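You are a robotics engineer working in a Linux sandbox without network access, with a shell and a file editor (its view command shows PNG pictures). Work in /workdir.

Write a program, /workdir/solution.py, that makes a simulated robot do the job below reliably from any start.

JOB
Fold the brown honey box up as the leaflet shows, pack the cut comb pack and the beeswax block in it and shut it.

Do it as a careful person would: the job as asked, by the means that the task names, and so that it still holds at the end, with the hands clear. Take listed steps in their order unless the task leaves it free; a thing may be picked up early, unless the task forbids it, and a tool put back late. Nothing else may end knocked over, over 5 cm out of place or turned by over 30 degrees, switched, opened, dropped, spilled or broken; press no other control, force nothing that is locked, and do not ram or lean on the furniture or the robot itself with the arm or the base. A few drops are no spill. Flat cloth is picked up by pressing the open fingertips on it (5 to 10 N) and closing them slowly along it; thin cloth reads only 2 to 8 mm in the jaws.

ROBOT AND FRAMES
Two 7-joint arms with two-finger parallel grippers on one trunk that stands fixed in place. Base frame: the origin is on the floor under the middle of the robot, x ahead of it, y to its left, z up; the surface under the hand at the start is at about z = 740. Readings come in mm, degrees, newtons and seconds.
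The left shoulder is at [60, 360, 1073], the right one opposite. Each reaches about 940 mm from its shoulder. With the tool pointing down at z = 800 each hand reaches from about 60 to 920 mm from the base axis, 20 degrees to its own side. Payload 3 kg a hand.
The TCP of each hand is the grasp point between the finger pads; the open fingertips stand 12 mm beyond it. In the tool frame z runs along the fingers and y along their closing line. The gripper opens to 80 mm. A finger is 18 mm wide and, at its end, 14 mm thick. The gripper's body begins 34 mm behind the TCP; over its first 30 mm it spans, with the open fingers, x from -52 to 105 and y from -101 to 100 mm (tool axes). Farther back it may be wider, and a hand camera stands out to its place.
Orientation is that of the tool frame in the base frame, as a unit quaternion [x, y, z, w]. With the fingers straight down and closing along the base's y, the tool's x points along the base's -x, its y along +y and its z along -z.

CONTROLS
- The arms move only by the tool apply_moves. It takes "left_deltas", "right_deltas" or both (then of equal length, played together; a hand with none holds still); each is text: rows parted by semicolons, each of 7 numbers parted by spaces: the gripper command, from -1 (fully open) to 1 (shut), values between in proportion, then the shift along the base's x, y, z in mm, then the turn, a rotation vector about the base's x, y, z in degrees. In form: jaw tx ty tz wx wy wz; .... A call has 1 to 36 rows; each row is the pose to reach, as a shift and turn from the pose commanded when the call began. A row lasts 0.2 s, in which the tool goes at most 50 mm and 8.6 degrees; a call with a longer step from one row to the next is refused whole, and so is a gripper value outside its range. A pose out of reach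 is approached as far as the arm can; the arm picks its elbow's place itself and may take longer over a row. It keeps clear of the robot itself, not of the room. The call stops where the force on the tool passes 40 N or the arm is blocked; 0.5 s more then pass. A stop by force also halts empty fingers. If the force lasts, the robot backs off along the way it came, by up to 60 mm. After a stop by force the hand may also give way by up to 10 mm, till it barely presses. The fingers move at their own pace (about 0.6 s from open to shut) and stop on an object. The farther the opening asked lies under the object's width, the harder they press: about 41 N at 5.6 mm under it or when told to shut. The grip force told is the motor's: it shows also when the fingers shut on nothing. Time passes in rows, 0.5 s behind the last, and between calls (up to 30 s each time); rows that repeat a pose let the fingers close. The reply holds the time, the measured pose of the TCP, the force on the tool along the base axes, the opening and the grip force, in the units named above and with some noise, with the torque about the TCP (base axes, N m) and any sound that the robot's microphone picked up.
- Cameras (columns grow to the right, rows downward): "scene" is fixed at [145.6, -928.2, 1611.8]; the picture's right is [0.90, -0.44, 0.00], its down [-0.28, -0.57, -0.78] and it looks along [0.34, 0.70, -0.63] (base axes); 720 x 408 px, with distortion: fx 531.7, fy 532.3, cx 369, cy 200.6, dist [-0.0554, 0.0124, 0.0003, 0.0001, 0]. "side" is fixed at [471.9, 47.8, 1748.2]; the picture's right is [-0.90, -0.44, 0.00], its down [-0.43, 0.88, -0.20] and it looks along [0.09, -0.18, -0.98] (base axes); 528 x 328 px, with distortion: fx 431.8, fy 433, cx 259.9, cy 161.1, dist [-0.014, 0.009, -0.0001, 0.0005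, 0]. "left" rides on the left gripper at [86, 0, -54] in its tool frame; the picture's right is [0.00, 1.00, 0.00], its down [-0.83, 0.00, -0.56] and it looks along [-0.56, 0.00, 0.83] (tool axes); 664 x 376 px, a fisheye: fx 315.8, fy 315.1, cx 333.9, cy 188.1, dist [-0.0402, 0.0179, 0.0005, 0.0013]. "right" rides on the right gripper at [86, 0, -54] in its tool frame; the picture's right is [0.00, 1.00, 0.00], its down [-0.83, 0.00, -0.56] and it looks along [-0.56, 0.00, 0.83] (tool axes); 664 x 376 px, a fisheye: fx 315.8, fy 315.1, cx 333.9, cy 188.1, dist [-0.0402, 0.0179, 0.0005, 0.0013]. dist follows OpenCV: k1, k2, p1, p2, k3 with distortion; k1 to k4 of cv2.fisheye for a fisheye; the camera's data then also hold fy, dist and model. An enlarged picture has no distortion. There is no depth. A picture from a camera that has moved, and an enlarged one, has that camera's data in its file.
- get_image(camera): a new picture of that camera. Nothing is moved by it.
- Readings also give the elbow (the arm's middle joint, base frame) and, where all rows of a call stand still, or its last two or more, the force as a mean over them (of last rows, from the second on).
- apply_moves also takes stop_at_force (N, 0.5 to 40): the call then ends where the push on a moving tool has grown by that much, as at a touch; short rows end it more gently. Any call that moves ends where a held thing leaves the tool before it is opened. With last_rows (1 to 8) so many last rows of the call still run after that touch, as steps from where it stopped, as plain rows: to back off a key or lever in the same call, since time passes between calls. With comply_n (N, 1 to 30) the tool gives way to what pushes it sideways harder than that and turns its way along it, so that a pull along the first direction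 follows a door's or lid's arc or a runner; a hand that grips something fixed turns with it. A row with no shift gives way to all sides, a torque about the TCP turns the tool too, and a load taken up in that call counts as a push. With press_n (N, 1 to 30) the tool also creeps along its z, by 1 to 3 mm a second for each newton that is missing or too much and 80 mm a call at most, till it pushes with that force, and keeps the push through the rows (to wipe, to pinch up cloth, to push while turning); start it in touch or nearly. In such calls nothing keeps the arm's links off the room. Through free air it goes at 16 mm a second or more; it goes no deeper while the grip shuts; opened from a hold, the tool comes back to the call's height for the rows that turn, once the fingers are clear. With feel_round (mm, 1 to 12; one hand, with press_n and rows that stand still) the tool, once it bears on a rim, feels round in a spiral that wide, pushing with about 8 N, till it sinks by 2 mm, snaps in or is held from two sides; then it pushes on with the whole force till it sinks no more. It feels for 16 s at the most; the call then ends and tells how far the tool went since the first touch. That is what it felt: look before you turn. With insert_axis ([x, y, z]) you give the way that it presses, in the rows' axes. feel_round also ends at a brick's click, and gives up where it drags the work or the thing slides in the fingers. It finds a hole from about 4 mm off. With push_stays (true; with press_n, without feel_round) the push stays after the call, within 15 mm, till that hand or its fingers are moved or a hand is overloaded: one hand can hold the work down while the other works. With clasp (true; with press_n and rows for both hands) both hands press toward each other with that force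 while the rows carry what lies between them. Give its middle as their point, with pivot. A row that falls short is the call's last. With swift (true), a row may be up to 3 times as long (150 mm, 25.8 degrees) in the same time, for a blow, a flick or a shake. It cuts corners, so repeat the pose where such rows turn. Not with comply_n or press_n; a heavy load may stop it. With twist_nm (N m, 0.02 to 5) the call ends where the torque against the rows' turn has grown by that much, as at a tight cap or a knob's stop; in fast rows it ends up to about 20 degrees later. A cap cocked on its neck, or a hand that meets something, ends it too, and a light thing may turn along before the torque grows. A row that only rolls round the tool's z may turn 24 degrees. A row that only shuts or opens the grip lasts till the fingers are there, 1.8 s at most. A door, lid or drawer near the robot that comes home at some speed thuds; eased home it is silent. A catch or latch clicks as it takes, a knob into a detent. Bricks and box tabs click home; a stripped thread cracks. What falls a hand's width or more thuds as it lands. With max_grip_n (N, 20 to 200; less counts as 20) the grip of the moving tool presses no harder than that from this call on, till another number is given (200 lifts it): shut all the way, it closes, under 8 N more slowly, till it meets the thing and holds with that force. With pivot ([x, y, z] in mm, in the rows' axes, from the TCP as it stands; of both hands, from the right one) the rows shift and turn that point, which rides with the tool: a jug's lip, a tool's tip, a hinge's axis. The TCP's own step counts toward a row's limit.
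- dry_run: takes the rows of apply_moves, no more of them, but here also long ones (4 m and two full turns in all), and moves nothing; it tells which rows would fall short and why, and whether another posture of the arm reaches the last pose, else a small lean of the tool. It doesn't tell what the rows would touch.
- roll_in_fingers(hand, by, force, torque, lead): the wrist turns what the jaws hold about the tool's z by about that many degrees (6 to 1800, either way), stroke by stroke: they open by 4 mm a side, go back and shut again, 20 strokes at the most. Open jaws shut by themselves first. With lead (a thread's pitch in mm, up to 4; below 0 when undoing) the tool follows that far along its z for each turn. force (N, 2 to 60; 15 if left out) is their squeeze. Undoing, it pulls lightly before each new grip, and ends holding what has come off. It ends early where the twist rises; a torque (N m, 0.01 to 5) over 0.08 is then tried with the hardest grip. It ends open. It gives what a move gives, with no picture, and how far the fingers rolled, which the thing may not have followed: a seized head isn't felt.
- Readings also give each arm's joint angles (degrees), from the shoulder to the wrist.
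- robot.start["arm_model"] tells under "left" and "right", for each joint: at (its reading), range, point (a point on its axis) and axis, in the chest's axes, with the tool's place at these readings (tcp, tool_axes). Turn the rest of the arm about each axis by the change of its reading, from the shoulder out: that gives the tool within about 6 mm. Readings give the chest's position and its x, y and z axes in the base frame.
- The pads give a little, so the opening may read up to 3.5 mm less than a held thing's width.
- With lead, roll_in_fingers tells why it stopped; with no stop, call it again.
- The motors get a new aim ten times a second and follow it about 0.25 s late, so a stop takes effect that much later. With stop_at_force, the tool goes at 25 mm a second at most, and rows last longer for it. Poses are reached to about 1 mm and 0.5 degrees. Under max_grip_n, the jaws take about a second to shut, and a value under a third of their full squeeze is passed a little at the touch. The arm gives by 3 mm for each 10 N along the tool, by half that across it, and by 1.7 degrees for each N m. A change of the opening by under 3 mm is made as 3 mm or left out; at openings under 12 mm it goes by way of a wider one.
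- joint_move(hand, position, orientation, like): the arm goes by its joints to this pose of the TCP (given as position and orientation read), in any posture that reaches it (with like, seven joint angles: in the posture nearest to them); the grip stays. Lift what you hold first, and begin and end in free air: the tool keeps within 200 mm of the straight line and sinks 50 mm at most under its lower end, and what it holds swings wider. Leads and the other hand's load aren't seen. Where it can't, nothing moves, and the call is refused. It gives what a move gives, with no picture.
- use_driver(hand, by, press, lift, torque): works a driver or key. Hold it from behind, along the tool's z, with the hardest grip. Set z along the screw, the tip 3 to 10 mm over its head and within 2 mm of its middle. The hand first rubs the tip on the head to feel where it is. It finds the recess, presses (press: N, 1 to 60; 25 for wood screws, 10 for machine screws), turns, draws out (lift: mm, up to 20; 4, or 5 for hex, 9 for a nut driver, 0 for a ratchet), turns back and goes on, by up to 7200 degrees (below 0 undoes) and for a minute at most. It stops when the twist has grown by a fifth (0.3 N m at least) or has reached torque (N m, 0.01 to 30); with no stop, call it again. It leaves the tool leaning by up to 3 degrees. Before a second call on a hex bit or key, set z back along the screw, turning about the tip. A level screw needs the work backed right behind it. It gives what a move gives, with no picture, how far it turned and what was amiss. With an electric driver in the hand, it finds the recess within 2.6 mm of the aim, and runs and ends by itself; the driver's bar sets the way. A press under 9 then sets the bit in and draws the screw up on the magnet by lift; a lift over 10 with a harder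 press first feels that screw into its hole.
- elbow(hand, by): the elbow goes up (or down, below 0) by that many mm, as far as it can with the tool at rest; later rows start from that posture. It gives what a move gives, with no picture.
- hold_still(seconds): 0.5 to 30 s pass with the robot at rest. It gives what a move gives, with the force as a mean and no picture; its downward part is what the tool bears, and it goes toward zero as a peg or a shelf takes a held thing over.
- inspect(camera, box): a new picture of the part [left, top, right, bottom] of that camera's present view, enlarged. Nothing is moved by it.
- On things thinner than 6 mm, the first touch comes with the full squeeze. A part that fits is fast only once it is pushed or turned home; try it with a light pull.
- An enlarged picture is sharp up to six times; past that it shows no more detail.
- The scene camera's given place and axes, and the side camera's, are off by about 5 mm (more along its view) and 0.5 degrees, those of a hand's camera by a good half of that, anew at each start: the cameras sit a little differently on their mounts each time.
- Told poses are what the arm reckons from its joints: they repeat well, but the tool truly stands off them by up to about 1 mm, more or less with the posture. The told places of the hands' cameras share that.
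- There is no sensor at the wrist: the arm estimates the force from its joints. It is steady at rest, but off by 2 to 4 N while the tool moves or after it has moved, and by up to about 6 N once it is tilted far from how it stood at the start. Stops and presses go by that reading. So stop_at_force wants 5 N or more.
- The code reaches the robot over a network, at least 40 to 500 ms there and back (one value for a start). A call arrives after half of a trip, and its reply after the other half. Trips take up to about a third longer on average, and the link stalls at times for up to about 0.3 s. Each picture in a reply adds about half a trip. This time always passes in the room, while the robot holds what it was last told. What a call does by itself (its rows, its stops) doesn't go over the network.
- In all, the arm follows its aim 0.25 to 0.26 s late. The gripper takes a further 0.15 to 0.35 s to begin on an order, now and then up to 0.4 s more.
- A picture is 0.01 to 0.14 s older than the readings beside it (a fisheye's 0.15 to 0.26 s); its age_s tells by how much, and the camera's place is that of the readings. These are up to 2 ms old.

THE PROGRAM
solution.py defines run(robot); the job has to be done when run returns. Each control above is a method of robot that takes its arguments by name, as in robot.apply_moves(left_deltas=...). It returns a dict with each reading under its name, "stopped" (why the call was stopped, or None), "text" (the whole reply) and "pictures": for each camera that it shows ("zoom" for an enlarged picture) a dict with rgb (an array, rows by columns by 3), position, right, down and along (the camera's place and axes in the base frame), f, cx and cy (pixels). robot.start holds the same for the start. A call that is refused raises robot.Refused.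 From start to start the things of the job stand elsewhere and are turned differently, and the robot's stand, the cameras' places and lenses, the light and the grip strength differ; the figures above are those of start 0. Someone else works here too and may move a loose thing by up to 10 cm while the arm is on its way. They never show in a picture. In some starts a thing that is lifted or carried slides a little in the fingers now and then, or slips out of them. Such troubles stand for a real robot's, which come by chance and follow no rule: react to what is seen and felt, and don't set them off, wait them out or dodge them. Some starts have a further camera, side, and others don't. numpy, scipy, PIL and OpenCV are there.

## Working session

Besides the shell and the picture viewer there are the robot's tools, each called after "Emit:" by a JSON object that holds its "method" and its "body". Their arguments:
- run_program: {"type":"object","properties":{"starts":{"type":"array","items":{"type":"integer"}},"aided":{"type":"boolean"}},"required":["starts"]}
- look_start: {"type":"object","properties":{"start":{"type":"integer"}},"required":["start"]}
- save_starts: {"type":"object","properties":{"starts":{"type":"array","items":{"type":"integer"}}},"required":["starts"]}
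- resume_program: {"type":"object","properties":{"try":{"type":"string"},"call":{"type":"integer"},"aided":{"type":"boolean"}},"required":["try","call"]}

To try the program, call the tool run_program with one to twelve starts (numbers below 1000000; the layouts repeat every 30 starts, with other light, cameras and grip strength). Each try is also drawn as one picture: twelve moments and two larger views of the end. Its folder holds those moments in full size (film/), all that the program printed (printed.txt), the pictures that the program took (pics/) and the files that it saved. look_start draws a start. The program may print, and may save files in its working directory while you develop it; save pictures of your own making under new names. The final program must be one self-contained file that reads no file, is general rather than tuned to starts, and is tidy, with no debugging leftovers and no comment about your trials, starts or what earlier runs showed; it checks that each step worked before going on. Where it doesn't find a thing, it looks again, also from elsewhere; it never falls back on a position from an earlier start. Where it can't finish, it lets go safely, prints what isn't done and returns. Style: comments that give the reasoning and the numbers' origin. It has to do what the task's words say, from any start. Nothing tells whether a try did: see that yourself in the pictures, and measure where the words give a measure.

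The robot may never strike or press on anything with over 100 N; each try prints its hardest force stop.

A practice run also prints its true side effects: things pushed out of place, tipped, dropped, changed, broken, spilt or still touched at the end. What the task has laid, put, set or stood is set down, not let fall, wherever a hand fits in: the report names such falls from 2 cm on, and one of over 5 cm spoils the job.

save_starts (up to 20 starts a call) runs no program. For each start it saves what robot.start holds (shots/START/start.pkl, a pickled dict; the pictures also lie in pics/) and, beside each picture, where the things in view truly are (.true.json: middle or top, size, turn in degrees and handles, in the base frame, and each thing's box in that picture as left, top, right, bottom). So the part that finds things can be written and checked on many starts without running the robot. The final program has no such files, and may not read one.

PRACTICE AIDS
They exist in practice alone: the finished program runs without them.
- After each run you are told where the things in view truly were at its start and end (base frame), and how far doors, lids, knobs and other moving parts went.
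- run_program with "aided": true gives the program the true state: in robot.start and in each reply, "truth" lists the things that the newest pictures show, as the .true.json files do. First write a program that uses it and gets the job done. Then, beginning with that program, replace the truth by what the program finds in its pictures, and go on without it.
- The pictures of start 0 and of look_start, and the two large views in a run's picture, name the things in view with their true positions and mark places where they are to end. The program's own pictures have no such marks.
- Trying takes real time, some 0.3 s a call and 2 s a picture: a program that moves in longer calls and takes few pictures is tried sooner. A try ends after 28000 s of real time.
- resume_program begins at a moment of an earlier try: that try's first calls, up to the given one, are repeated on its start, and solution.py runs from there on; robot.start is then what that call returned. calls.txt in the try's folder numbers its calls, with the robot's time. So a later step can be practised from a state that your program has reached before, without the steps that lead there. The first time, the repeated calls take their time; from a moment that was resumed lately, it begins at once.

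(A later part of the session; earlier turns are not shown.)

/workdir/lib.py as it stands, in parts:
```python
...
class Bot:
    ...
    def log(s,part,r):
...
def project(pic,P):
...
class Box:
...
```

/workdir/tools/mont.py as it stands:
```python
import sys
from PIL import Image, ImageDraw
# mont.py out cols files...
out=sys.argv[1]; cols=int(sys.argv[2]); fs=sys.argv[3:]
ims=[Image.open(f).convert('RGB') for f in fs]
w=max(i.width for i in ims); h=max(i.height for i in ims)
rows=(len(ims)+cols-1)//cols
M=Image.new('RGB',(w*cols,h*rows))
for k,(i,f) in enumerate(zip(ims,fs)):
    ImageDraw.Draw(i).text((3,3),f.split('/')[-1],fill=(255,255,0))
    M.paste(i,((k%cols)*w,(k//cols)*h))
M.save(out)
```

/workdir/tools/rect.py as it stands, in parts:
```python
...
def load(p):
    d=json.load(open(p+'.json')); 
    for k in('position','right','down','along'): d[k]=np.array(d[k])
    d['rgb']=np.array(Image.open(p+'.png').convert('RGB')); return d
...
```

Emit:
{"method": "run_program", "body": {"starts": [13,16,8], "aided": true}}

```text
start 13: the program ran to its end; ended at 44 s after 25 calls; force stops 1, the hardest at 40 N; side effects: none; picture: runs/045_start13/film.png
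truly, at the start (base frame, mm): brown honey box middle [464.0, 21.0, 741.0], turned -169.0 degrees; cut comb pack middle [510.0, 227.0, 750.0], turned 134.0 degrees; brown honey box inside top [465.0, 19.0, 743.0], turned -169.0 degrees; beeswax block middle [393.0, -244.0, 748.0], turned -38.0 degrees; brown honey box lid flap middle [509.0, -209.0, 741.0], turned to 0.0 degrees (shut 90.0, open 0.0); brown honey box left front ear middle [544.0, 124.0, 741.0], turned to -0.0 degrees (shut 90.0, open 0.0); brown honey box lid middle [495.0, -137.0, 741.0], turned to -0.0 degrees (shut 90.0, open 0.0); brown honey box left lid wing middle [582.0, -123.0, 741.0], turned to 0.0 degrees (shut 90.0, open 0.0); leaflet middle [778.0, -125.0, 873.0], turned -104.0 degrees; brown honey box inner wall middle [439.0, 151.0, 741.0], turned to 0.0 degrees (shut 90.0, open 0.0); brown honey box right lid wing middle [410.0, -157.0, 741.0], turned to 0.0 degrees (shut 90.0, open 0.0); brown honey box wall top middle [444.0, 127.0, 741.0], turned to -0.0 degrees (shut 90.0, open 0.0); brown honey box left side middle [561.0, 40.0, 741.0], turned to 0.0 degrees (shut 90.0, open 0.0); brown honey box front wall middle [449.0, 103.0, 741.0], turned to -0.0 degrees (shut 90.0, open 0.0); brown honey box back wall middle [480.0, -61.0, 741.0], turned to -0.0 degrees (shut 90.0, open 0.0); brown honey box left back ear middle [576.0, -41.0, 741.0], turned to 0.0 degrees (shut 90.0, open 0.0)
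truly, at the end (base frame, mm): brown honey box middle [464.0, 21.0, 741.0], turned -169.0 degrees; cut comb pack middle [276.0, -30.0, 750.0], turned 135.0 degrees; brown honey box inside top [465.0, 19.0, 743.0], turned -169.0 degrees; beeswax block middle [505.0, -400.0, 748.0], turned -90.0 degrees; brown honey box right side middle [368.0, 2.0, 741.0], turned to 0.0 degrees (shut 90.0, open 0.0); brown honey box right front ear middle [352.0, 86.0, 741.0], turned to -0.0 degrees (shut 90.0, open 0.0); brown honey box right back ear middle [384.0, -79.0, 741.0], turned to 0.0 degrees (shut 90.0, open 0.0); brown honey box front wall middle [449.0, 103.0, 741.0], turned to -0.0 degrees (shut 90.0, open 0.0); brown honey box right lid wing middle [410.0, -157.0, 741.0], turned to 0.0 degrees (shut 90.0, open 0.0); brown honey box wall top middle [444.0, 127.0, 741.0], turned to -0.0 degrees (shut 90.0, open 0.0); brown honey box back wall middle [480.0, -61.0, 741.0], turned to -0.0 degrees (shut 90.0, open 0.0); brown honey box inner wall middle [439.0, 151.0, 741.0], turned to 0.0 degrees (shut 90.0, open 0.0); brown honey box lid middle [495.0, -137.0, 741.0], turned to -0.0 degrees (shut 90.0, open 0.0); brown honey box left side middle [561.0, 40.0, 741.0], turned to 0.0 degrees (shut 90.0, open 0.0); brown honey box left front ear middle [544.0, 124.0, 741.0], turned to -0.0 degrees (shut 90.0, open 0.0); brown honey box left back ear middle [576.0, -41.0, 741.0], turned to 0.0 degrees (shut 90.0, open 0.0)
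truly, parts that move: brown honey box lid flap turns from 90 (shut) to 0 (open) degrees: 0 at the start, 0 to 0 on the way, 0 at the end; brown honey box left front ear turns from 90 (shut) to 0 (open) degrees: -0 at the start, -0 to -0 on the way, -0 at the end; brown honey box lid turns from 90 (shut) to 0 (open) degrees: -0 at the start, -0 to -0 on the way, -0 at the end; brown honey box left lid wing turns from 90 (shut) to 0 (open) degrees: 0 at the start, 0 to 0 on the way, 0 at the end; brown honey box inner wall turns from 90 (shut) to 0 (open) degrees: 0 at the start, 0 to 0 on the way, 0 at the end; brown honey box right lid wing turns from 90 (shut) to 0 (open) degrees: 0 at the start, 0 to 0 on the way, 0 at the end; brown honey box wall top turns from 90 (shut) to 0 (open) degrees: -0 at the start, -0 to -0 on the way, -0 at the end; brown honey box left side turns from 90 (shut) to 0 (open) degrees: 0 at the start, 0 to 0 on the way, 0 at the end
ERR Trouble('stopped in row 6 (right hand): the force on the tool passed its limit at 40 N (the readings are from after the stop); the commanded pose is now the measured one') 215

start 16: the program ran to its end; ended at 59 s after 34 calls; force stops 1, the hardest at 40 N; side effects: honey box is still touched; picture: runs/045_start16/film.png
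truly, at the start (base frame, mm): brown honey box middle [535.0, 7.0, 741.0], turned 106.0 degrees; cut comb pack middle [579.0, 220.0, 750.0], turned -32.0 degrees; brown honey box inside top [533.0, 7.0, 743.0], turned 106.0 degrees; beeswax block middle [522.0, -169.0, 748.0], turned 171.0 degrees; brown honey box left side middle [561.0, -87.0, 741.0], turned to -0.0 degrees (shut 90.0, open 0.0); brown honey box left front ear middle [644.0, -64.0, 741.0], turned to -0.0 degrees (shut 90.0, open 0.0); brown honey box left back ear middle [482.0, -109.0, 741.0], turned to 0.0 degrees (shut 90.0, open 0.0); brown honey box front wall middle [615.0, 29.0, 741.0], turned to -0.0 degrees (shut 90.0, open 0.0); brown honey box left lid wing middle [401.0, -121.0, 741.0], turned to 0.0 degrees (shut 90.0, open 0.0); brown honey box wall top middle [639.0, 36.0, 741.0], turned to -0.0 degrees (shut 90.0, open 0.0); brown honey box back wall middle [455.0, -15.0, 741.0], turned to -0.0 degrees (shut 90.0, open 0.0); brown honey box inner wall middle [663.0, 43.0, 741.0], turned to 0.0 degrees (shut 90.0, open 0.0); brown honey box right side middle [509.0, 102.0, 741.0], turned to 0.0 degrees (shut 90.0, open 0.0); brown honey box right front ear middle [591.0, 124.0, 741.0], turned to -0.0 degrees (shut 90.0, open 0.0); brown honey box lid middle [380.0, -36.0, 741.0], turned to -0.0 degrees (shut 90.0, open 0.0); brown honey box right back ear middle [429.0, 79.0, 741.0], turned to 0.0 degrees (shut 90.0, open 0.0)
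truly, at the end (base frame, mm): brown honey box middle [543.0, 8.0, 741.0], turned 106.0 degrees; cut comb pack middle [465.0, -400.0, 750.0], turned -90.0 degrees; brown honey box inside top [541.0, 7.0, 743.0], turned 106.0 degrees; beeswax block middle [595.0, -400.0, 748.0], turned -90.0 degrees; brown honey box back wall middle [462.0, -15.0, 741.0], turned to 0.0 degrees (shut 90.0, open 0.0); brown honey box left side middle [569.0, -87.0, 742.0], turned to 0.1 degrees (shut 90.0, open 0.0); brown honey box left back ear middle [489.0, -109.0, 742.0], turned to 0.1 degrees (shut 90.0, open 0.0); brown honey box right side middle [516.0, 102.0, 742.0], turned to 0.1 degrees (shut 90.0, open 0.0); brown honey box right back ear middle [437.0, 80.0, 742.0], turned to 0.2 degrees (shut 90.0, open 0.0); brown honey box lid middle [387.0, -36.0, 742.0], turned to 0.0 degrees (shut 90.0, open 0.0); brown honey box front wall middle [623.0, 30.0, 742.0], turned to 0.1 degrees (shut 90.0, open 0.0); brown honey box wall top middle [647.0, 37.0, 742.0], turned to 0.0 degrees (shut 90.0, open 0.0); brown honey box left lid wing middle [408.0, -121.0, 742.0], turned to 0.0 degrees (shut 90.0, open 0.0); brown honey box right lid wing middle [361.0, 48.0, 742.0], turned to 0.0 degrees (shut 90.0, open 0.0); brown honey box left front ear middle [651.0, -63.0, 742.0], turned to 0.0 degrees (shut 90.0, open 0.0); brown honey box right front ear middle [598.0, 125.0, 742.0], turned to -0.0 degrees (shut 90.0, open 0.0)
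truly, parts that move: brown honey box left side turns from 90 (shut) to 0 (open) degrees: -0 at the start, -0 to 0.1 on the way, 0.1 at the end; brown honey box left front ear turns from 90 (shut) to 0 (open) degrees: -0 at the start, -0 to -0 on the way, 0 at the end; brown honey box left back ear turns from 90 (shut) to 0 (open) degrees: 0 at the start, 0 to 0.1 on the way, 0.1 at the end; brown honey box front wall turns from 90 (shut) to 0 (open) degrees: -0 at the start, -0 to 0.1 on the way, 0.1 at the end; brown honey box left lid wing turns from 90 (shut) to 0 (open) degrees: 0 at the start, 0 to 0 on the way, 0 at the end; brown honey box wall top turns from 90 (shut) to 0 (open) degrees: -0 at the start, -0 to -0 on the way, 0 at the end; brown honey box back wall turns from 90 (shut) to 0 (open) degrees: -0 at the start, -0 to -0 on the way, 0 at the end; brown honey box inner wall turns from 90 (shut) to 0 (open) degrees: 0 at the start, 0 to 0 on the way, 0 at the end
ERR Trouble('stopped in row 3 (right hand): the force on the tool passed its limit at 40 N (the readings are from after the stop); the commanded pose is now the measured one') 220

start 8: the program ran to its end; ended at 77 s after 40 calls; force stops 0; side effects: none; picture: runs/045_start8/film.png
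truly, at the start (base frame, mm): brown honey box middle [639.0, 39.0, 741.0], turned 140.0 degrees; cut comb pack middle [649.0, 354.0, 750.0], turned -29.0 degrees; brown honey box inside top [638.0, 38.0, 743.0], turned 140.0 degrees; beeswax block middle [573.0, -238.0, 748.0], turned 68.0 degrees; brown honey box right side middle [564.0, 103.0, 741.0], turned to 0.0 degrees (shut 90.0, open 0.0); brown honey box right front ear middle [620.0, 168.0, 741.0], turned to -0.0 degrees (shut 90.0, open 0.0); brown honey box right back ear middle [511.0, 39.0, 741.0], turned to 0.0 degrees (shut 90.0, open 0.0); brown honey box right lid wing middle [467.0, -29.0, 741.0], turned to 0.0 degrees (shut 90.0, open 0.0); brown honey box front wall middle [693.0, 103.0, 741.0], turned to -0.0 degrees (shut 90.0, open 0.0); brown honey box wall top middle [709.0, 122.0, 741.0], turned to -0.0 degrees (shut 90.0, open 0.0); brown honey box back wall middle [586.0, -24.0, 741.0], turned to -0.0 degrees (shut 90.0, open 0.0); brown honey box inner wall middle [725.0, 141.0, 741.0], turned to 0.0 degrees (shut 90.0, open 0.0); brown honey box left lid wing middle [601.0, -143.0, 741.0], turned to 0.0 degrees (shut 90.0, open 0.0); brown honey box lid middle [536.0, -84.0, 741.0], turned to -0.0 degrees (shut 90.0, open 0.0); brown honey box left back ear middle [661.0, -87.0, 741.0], turned to 0.0 degrees (shut 90.0, open 0.0); brown honey box lid flap middle [488.0, -140.0, 741.0], turned to 0.0 degrees (shut 90.0, open 0.0)
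truly, at the end (base frame, mm): brown honey box middle [598.0, 4.0, 741.0], turned 104.0 degrees; cut comb pack middle [456.0, -400.0, 750.0], turned -90.0 degrees; brown honey box inside top [596.0, 4.0, 743.0], turned 104.0 degrees; beeswax block middle [585.0, -401.0, 748.0], turned 90.0 degrees; brown honey box right side middle [574.0, 99.0, 742.0], turned to 0.2 degrees (shut 90.0, open 0.0); brown honey box left lid wing middle [460.0, -121.0, 742.0], turned to 0.3 degrees (shut 90.0, open 0.0); brown honey box lid middle [441.0, -35.0, 742.0], turned to 0.0 degrees (shut 90.0, open 0.0); brown honey box right back ear middle [494.0, 79.0, 742.0], turned to 0.2 degrees (shut 90.0, open 0.0); brown honey box back wall middle [517.0, -16.0, 741.0], turned to 0.0 degrees (shut 90.0, open 0.0); brown honey box left back ear middle [541.0, -111.0, 742.0], turned to 0.3 degrees (shut 90.0, open 0.0); brown honey box right front ear middle [657.0, 120.0, 742.0], turned to 0.2 degrees (shut 90.0, open 0.0); brown honey box lid flap middle [370.0, -53.0, 742.0], turned to 0.5 degrees (shut 90.0, open 0.0); brown honey box front wall middle [679.0, 24.0, 742.0], turned to 0.0 degrees (shut 90.0, open 0.0); brown honey box right lid wing middle [418.0, 50.0, 742.0], turned to 0.5 degrees (shut 90.0, open 0.0); brown honey box left side middle [622.0, -91.0, 742.0], turned to 0.2 degrees (shut 90.0, open 0.0); brown honey box wall top middle [703.0, 30.0, 742.0], turned to 0.0 degrees (shut 90.0, open 0.0)
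truly, parts that move: brown honey box right side turns from 90 (shut) to 0 (open) degrees: 0 at the start, 0 to 0.2 on the way, 0.2 at the end; brown honey box right front ear turns from 90 (shut) to 0 (open) degrees: -0 at the start, -0 to 0.2 on the way, 0.2 at the end; brown honey box right back ear turns from 90 (shut) to 0 (open) degrees: 0 at the start, 0 to 0.2 on the way, 0.2 at the end; brown honey box right lid wing turns from 90 (shut) to 0 (open) degrees: 0 at the start, 0 to 0.5 on the way, 0.5 at the end; brown honey box front wall turns from 90 (shut) to 0 (open) degrees: -0 at the start, -0 to -0 on the way, 0 at the end; brown honey box wall top turns from 90 (shut) to 0 (open) degrees: -0 at the start, -0 to -0 on the way, 0 at the end; brown honey box back wall turns from 90 (shut) to 0 (open) degrees: -0 at the start, -0 to -0 on the way, 0 at the end; brown honey box inner wall turns from 90 (shut) to 0 (open) degrees: 0 at the start, 0 to 0 on the way, 0 at the end
ERR Trouble('stopped in row 5 (left hand): the arm was blocked (arm near the other arm); the commanded pose is now the measured one') 224
```

```bash
cd /workdir && for s in 13 16 8; do echo == $s; tail -n 9 runs/045_start$s/log.txt | cut -c1-170; done; python3 tools/mont.py view/m.png 2 runs/045_start13/pics/00[23]*.png runs/045_start8/pics/00[23]*.png runs/045_start13/pics/007*.png runs/045_start13/pics/018*.png
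```

```text
== 13
 17   27.0 carry:200 box 464 21 741 y-169.0 t0 L(-61.5 -178.2 9.0)(-108.1 -208.4 9.2) g55.6 f18.1 F(0 0 -1) 
 18   30.5 carry:202 box 464 21 741 y-168.9 t0 L(198.1 2.8 12.9)(151.4 -27.4 13.1) g55.6 f17.8 F(0 -0 -2) 
 19   31.8 carry:203 box 464 21 741 y-168.9 t0 L(198.2 2.5 8.9)(151.4 -27.7 9.1) g55.6 f18.2 F(-0 -1 -2) 
 20   33.1 carry:203 box 464 21 741 y-168.9 t0 L(208.2 9.0 8.8)(141.4 -34.2 9.2) g79.6 f0.1 F(-0 -1 -2) 
 21   37.0 carry:203 box 464 21 741 y-168.9 t0 L(19.8 -440.0 230.1)(-58.2 -424.5 230.3) g79.6 f0.0 F(1 1 -0) 
 22   37.0 carry:194 box 464 21 741 y-168.9 t0 get_image 
 23   41.5 carry:198 box 464 21 741 y-168.9 t0 R(142.4 -34.3 90.1)(209.4 8.7 89.9) g79.6 f0.1 F(-2 -0 -1) 
 24   41.5 carry:198 box 464 21 741 y-168.9 t0 get_image 
 25   43.8 carry:200 box 464 21 741 y-168.9 t0 R(142.7 -35.2 20.7)(209.8 8.0 20.5) g79.7 f0.1 F(-0 3 3) STOP stopped in row 6 (right hand): the force on the tool passed i
== 16
 26   44.4 carry:200 box 535 7 741 y105.5 t0 R(-166.4 87.1 8.9)(-203.7 128.1 8.9) g55.4 f18.5 F(0 0 0) 
 27   47.8 carry:202 box 535 7 741 y105.5 t0 R(-381.4 149.7 13.3)(-366.5 203.0 13.1) g55.4 f18.2 F(1 1 1) 
 28   49.0 carry:203 box 535 7 741 y105.5 t0 R(-381.3 150.2 9.2)(-366.3 203.5 9.2) g55.4 f18.9 F(2 0 2) 
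 29   50.2 carry:203 box 535 7 741 y105.5 t0 R(-384.5 138.3 9.3)(-362.9 215.3 9.1) g80.0 f0.1 F(1 0 3) 
 30   52.4 carry:203 box 535 7 741 y106.0 t0 R(-412.6 217.1 230.1)(-390.6 294.0 229.7) g80.0 f0.1 F(-0 -1 0) 
 31   52.4 main:216 box 535 7 741 y106.0 t0 get_image 
 32   56.3 main:218 box 535 7 741 y105.5 t0 R(18.3 12.7 6.5)(-18.6 83.7 6.7) g80.0 f0.1 F(3 -1 1) 
 33   58.1 main:218 box 535 7 741 y105.5 t0 R(17.5 12.5 2.9)(-19.3 83.3 2.9) g79.8 f0.1 F(0 2 8) 
 34   59.2 main:220 box 543 8 741 y105.8 t0 R(16.5 5.5 3.0)(-20.0 76.6 3.2) g80.0 f0.0 F(1 1 2) STOP stopped in row 3 (right hand): the force on the tool passed its limit
== 8
 32   55.9 main:218 box 639 39 741 y140.1 t0 R(7.6 8.4 7.7)(-6.2 87.2 7.5) g80.0 f0.0 F(-2 -1 -0) 
 33   57.8 main:218 box 640 40 741 y140.0 t0 R(7.2 10.3 3.0)(-6.6 89.1 3.0) g80.0 f0.0 F(0 2 7) 
 34   59.5 main:220 box 591 43 741 y139.5 t0 R(34.1 35.8 3.0)(19.4 114.5 2.8) g80.0 f0.0 F(-4 -2 8) 
 35   65.2 main:221 box 598 4 741 y104.0 t0 R(-22.3 77.3 2.7)(57.5 72.3 2.7) g80.0 f0.1 F(-2 -4 10) 
 36   69.1 main:222 box 598 4 741 y104.0 t0 R(-402.4 263.6 230.0)(-383.2 341.3 230.2) g80.0 f0.1 F(-0 -0 -1) 
 37   72.9 main:224 box 598 4 741 y104.0 t0 L(108.2 8.3 234.8)(31.5 -14.2 234.8) g80.0 f0.1 F(-1 -2 1) R(-77.8 145.5 234.3)(-1.0 167.8 234.1) g80.0 f0.0 F(-0 -1 1) 
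 38   72.9 main:225 box 598 4 741 y104.0 t0 get_image 
 39   72.9 main:225 box 598 4 741 y104.0 t0 get_image 
 40   76.6 main:224 box 598 4 741 y104.0 t0 L(114.4 42.0 262.3)(51.6 -7.3 258.9) g80.0 f0.1 F(1 -2 0) R(-80.4 109.9 262.4)(-17.5 159.2 258.6) g80.0 f0.0 F(-1 -0 1) STOP s
```

View /workdir/view/m.png

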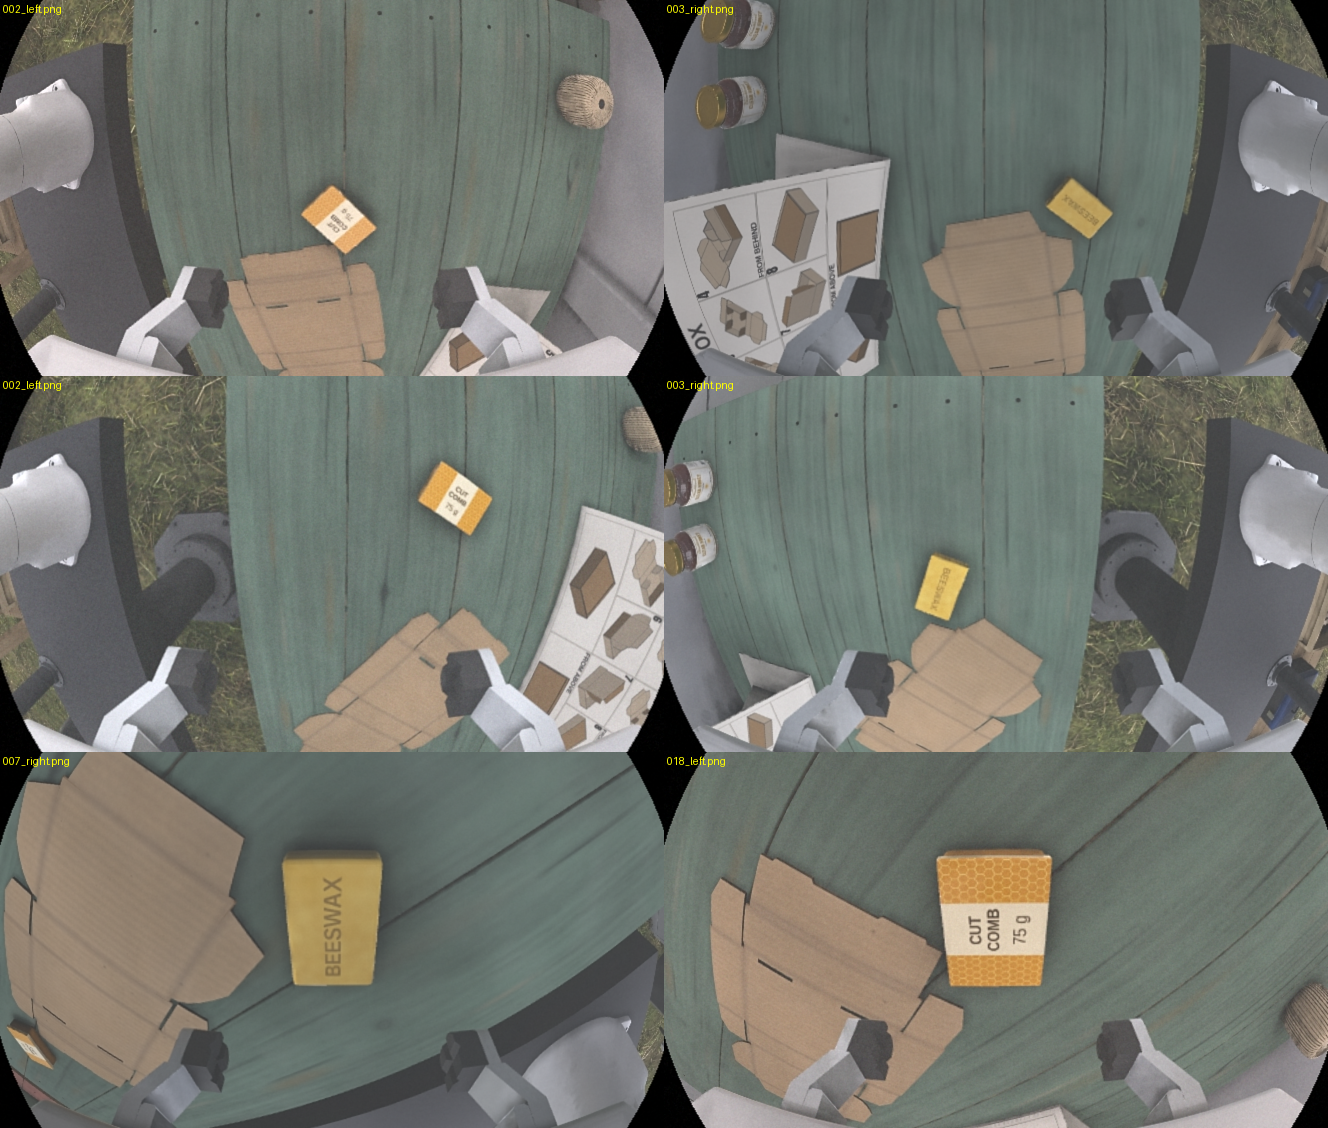

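```bash
cd /workdir && ls runs/045_start13/pics runs/045_start8/pics | tr '\n' ' '; python3 - <<'E'
import pickle
f=open('runs/045_start13/truth.pkl','rb')
try:
    while 1:
        n,c,t,T,P=pickle.load(f); print(n,c,t,T['cut comb pack']['centre'],T['cut comb pack']['yaw'])
except EOFError: pass
E
python3 tools/mont.py view/m.png 2 $(ls runs/045_start13/pics/*.png | tail -2) $(ls runs/045_start8/pics/*.png | tail -2)
```

```text
runs/045_start13/pics: 000_left.json 000_left.png 000_right.json 000_right.png 000_scene.json 000_scene.png 000_side.json 000_side.png 002_left.json 002_left.png 003_right.json 003_right.png 004_right.json 004_right.png 007_right.json 007_right.png 016_left.json 016_left.png 018_left.json 018_left.png 027_right.json 027_right.png 030_right.json 030_right.png  runs/045_start8/pics: 000_left.json 000_left.png 000_right.json 000_right.png 000_scene.json 000_scene.png 000_side.json 000_side.png 002_left.json 002_left.png 003_right.json 003_right.png 004_right.json 004_right.png 007_right.json 007_right.png 016_left.json 016_left.png 018_left.json 018_left.png 027_right.json 027_right.png 030_right.json 030_right.png 038_right.json 038_right.png 048_left.json 048_left.png 049_right.json 049_right.png 2 left 3.3 [510.0, 227.0, 750.0] 134.0
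3 right 3.3 [510.0, 227.0, 750.0] 134.0
4 right 3.3 [510.0, 227.0, 750.0] 134.0
6 right 6.6 [510.0, 227.0, 750.0] 134.0
13 left 20.2 [510.0, 227.0, 750.0] 134.0
15 left 22.8 [510.0, 227.0, 750.0] 134.0
22 right 37.0 [289.0, 0.0, 750.0] 134.0
24 right 41.5 [289.0, 0.0, 750.0] 134.0
```

View /workdir/view/m.png

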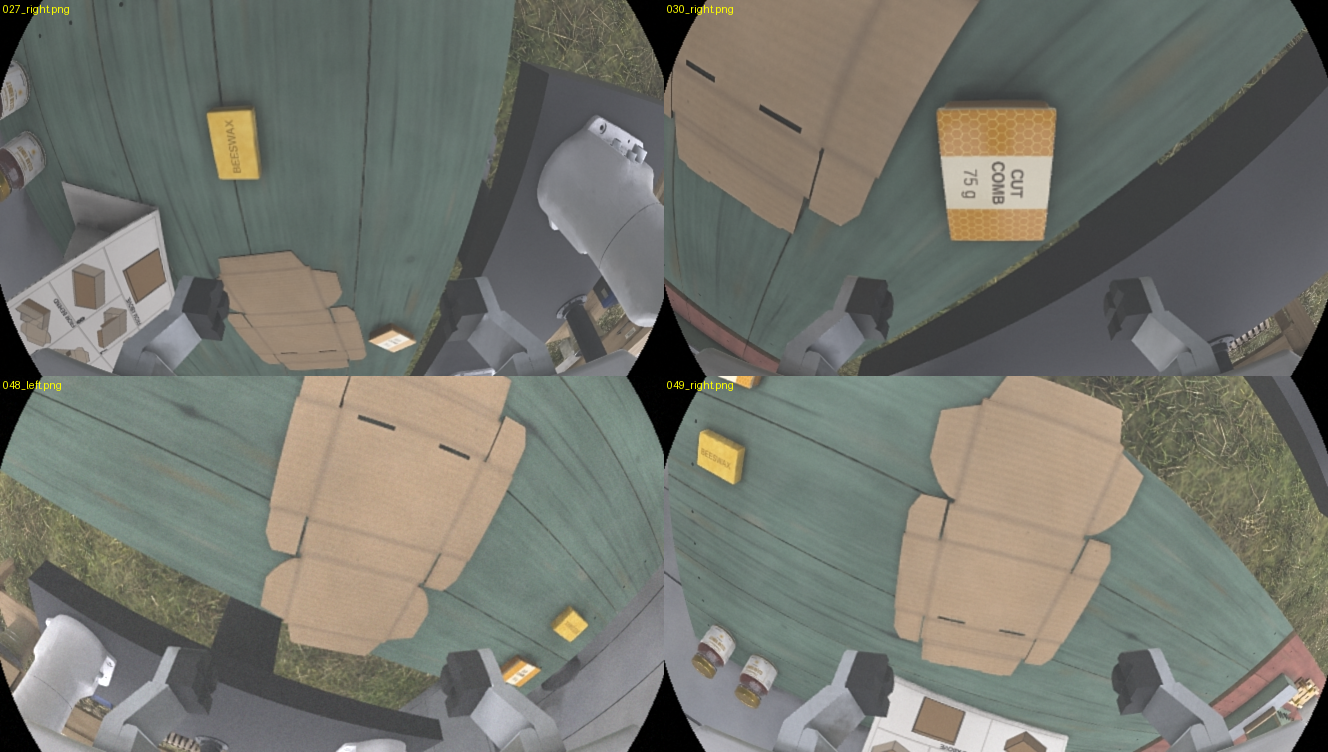

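```bash
cd /workdir && cat > tools/colors.py <<'E'
import pickle,sys,json,glob,numpy as np,cv2
sys.path.insert(0,'.')
from lib import *
out={}
for s in range(30):
    st=pickle.load(open(f'shots/{s}/start.pkl','rb')); T={}
    for f in glob.glob(f'shots/{s}/pics/*.true.json'):
        for t in json.load(open(f))['things']: T[t['name']]=t
    for c in('left','right'):
        p=st['pictures'][c]; im=cv2.GaussianBlur(p['rgb'].astype(np.float32),(0,0),0.8)+1
        uv=np.stack([np.log(im[...,0]/im[...,1]),np.log(im[...,2]/im[...,1]),im[...,1]],-1)
        def samp(P):
            q=project(p,P); ok=(q[:,0]>40)&(q[:,0]<620)&(q[:,1]>3)&(q[:,1]<255); q=q[ok].round().astype(int)
            return np.median(uv[q[:,1],q[:,0]],0) if len(q)>5 else None
        r=np.random.default_rng(0); tab=np.median(uv[:250,60:600][uv[:250,60:600,0]<-0.04],0)
        def add(n,name,xr,yr,z):
            t=T[name]; B=Box(t['centre'],t['yaw']); v=samp(np.array([B.p(r.uniform(*xr),r.uniform(*yr),z) for _ in range(60)]))
            if v is not None: out.setdefault(n,[]).append(np.r_[v,v[:2]-tab[:2],v[2]/tab[2]])
        out.setdefault('table',[]).append(np.r_[tab,0,0,1])
        add('card','brown honey box',(-60,60),(-100,200),3); add('wax','beeswax block',(-30,30),(-18,18),17); add('comb','cut comb pack',(22,36),(-20,20),20); add('label','cut comb pack',(-12,12),(-22,22),20)
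        out.setdefault('body',[]).append(np.r_[(v:=np.median(uv[362:372,40:70].reshape(-1,3),0)),v[:2]-tab[:2],v[2]/tab[2]])
np.set_printoptions(precision=2)
for k,v in out.items(): v=np.array(v); print(k,len(v),'\n  min',v.min(0),'\n  med',np.median(v,0),'\n  max',v.max(0))
E
python3 tools/colors.py
```

```text
table 60 
  min [-0.2  -0.18 96.91  0.    0.    1.  ] 
  med [ -0.11  -0.1  118.13   0.     0.     1.  ] 
  max [ -0.05  -0.04 149.71   0.     0.     1.  ]
card 60 
  min [  0.05  -0.29 122.2    0.25  -0.12   1.15] 
  med [  0.15  -0.2  148.52   0.26  -0.11   1.25] 
  max [  0.23  -0.15 187.78   0.28  -0.1    1.34]
comb 33 
  min [  0.1   -0.78 128.16   0.2   -0.67   1.22] 
  med [  0.27  -0.53 163.77   0.36  -0.42   1.36] 
  max [  0.34  -0.31 230.36   0.41  -0.24   1.6 ]
label 36 
  min [ -0.04  -0.23 163.24   0.1   -0.15   1.62] 
  med [  0.06  -0.15 210.35   0.16  -0.04   1.76] 
  max [  0.15  -0.06 247.85   0.24   0.01   1.94]
body 60 
  min [ -0.08  -0.1  117.73   0.11   0.06   1.11] 
  med [  0.02  -0.02 154.34   0.13   0.07   1.3 ] 
  max [  0.1    0.03 197.93   0.15   0.1    1.52]
wax 27 
  min [  0.16  -0.76 145.87   0.26  -0.59   1.29] 
  med [  0.19  -0.63 170.1    0.3   -0.54   1.45] 
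  max [  0.25  -0.56 215.31   0.31  -0.48   1.57]
```

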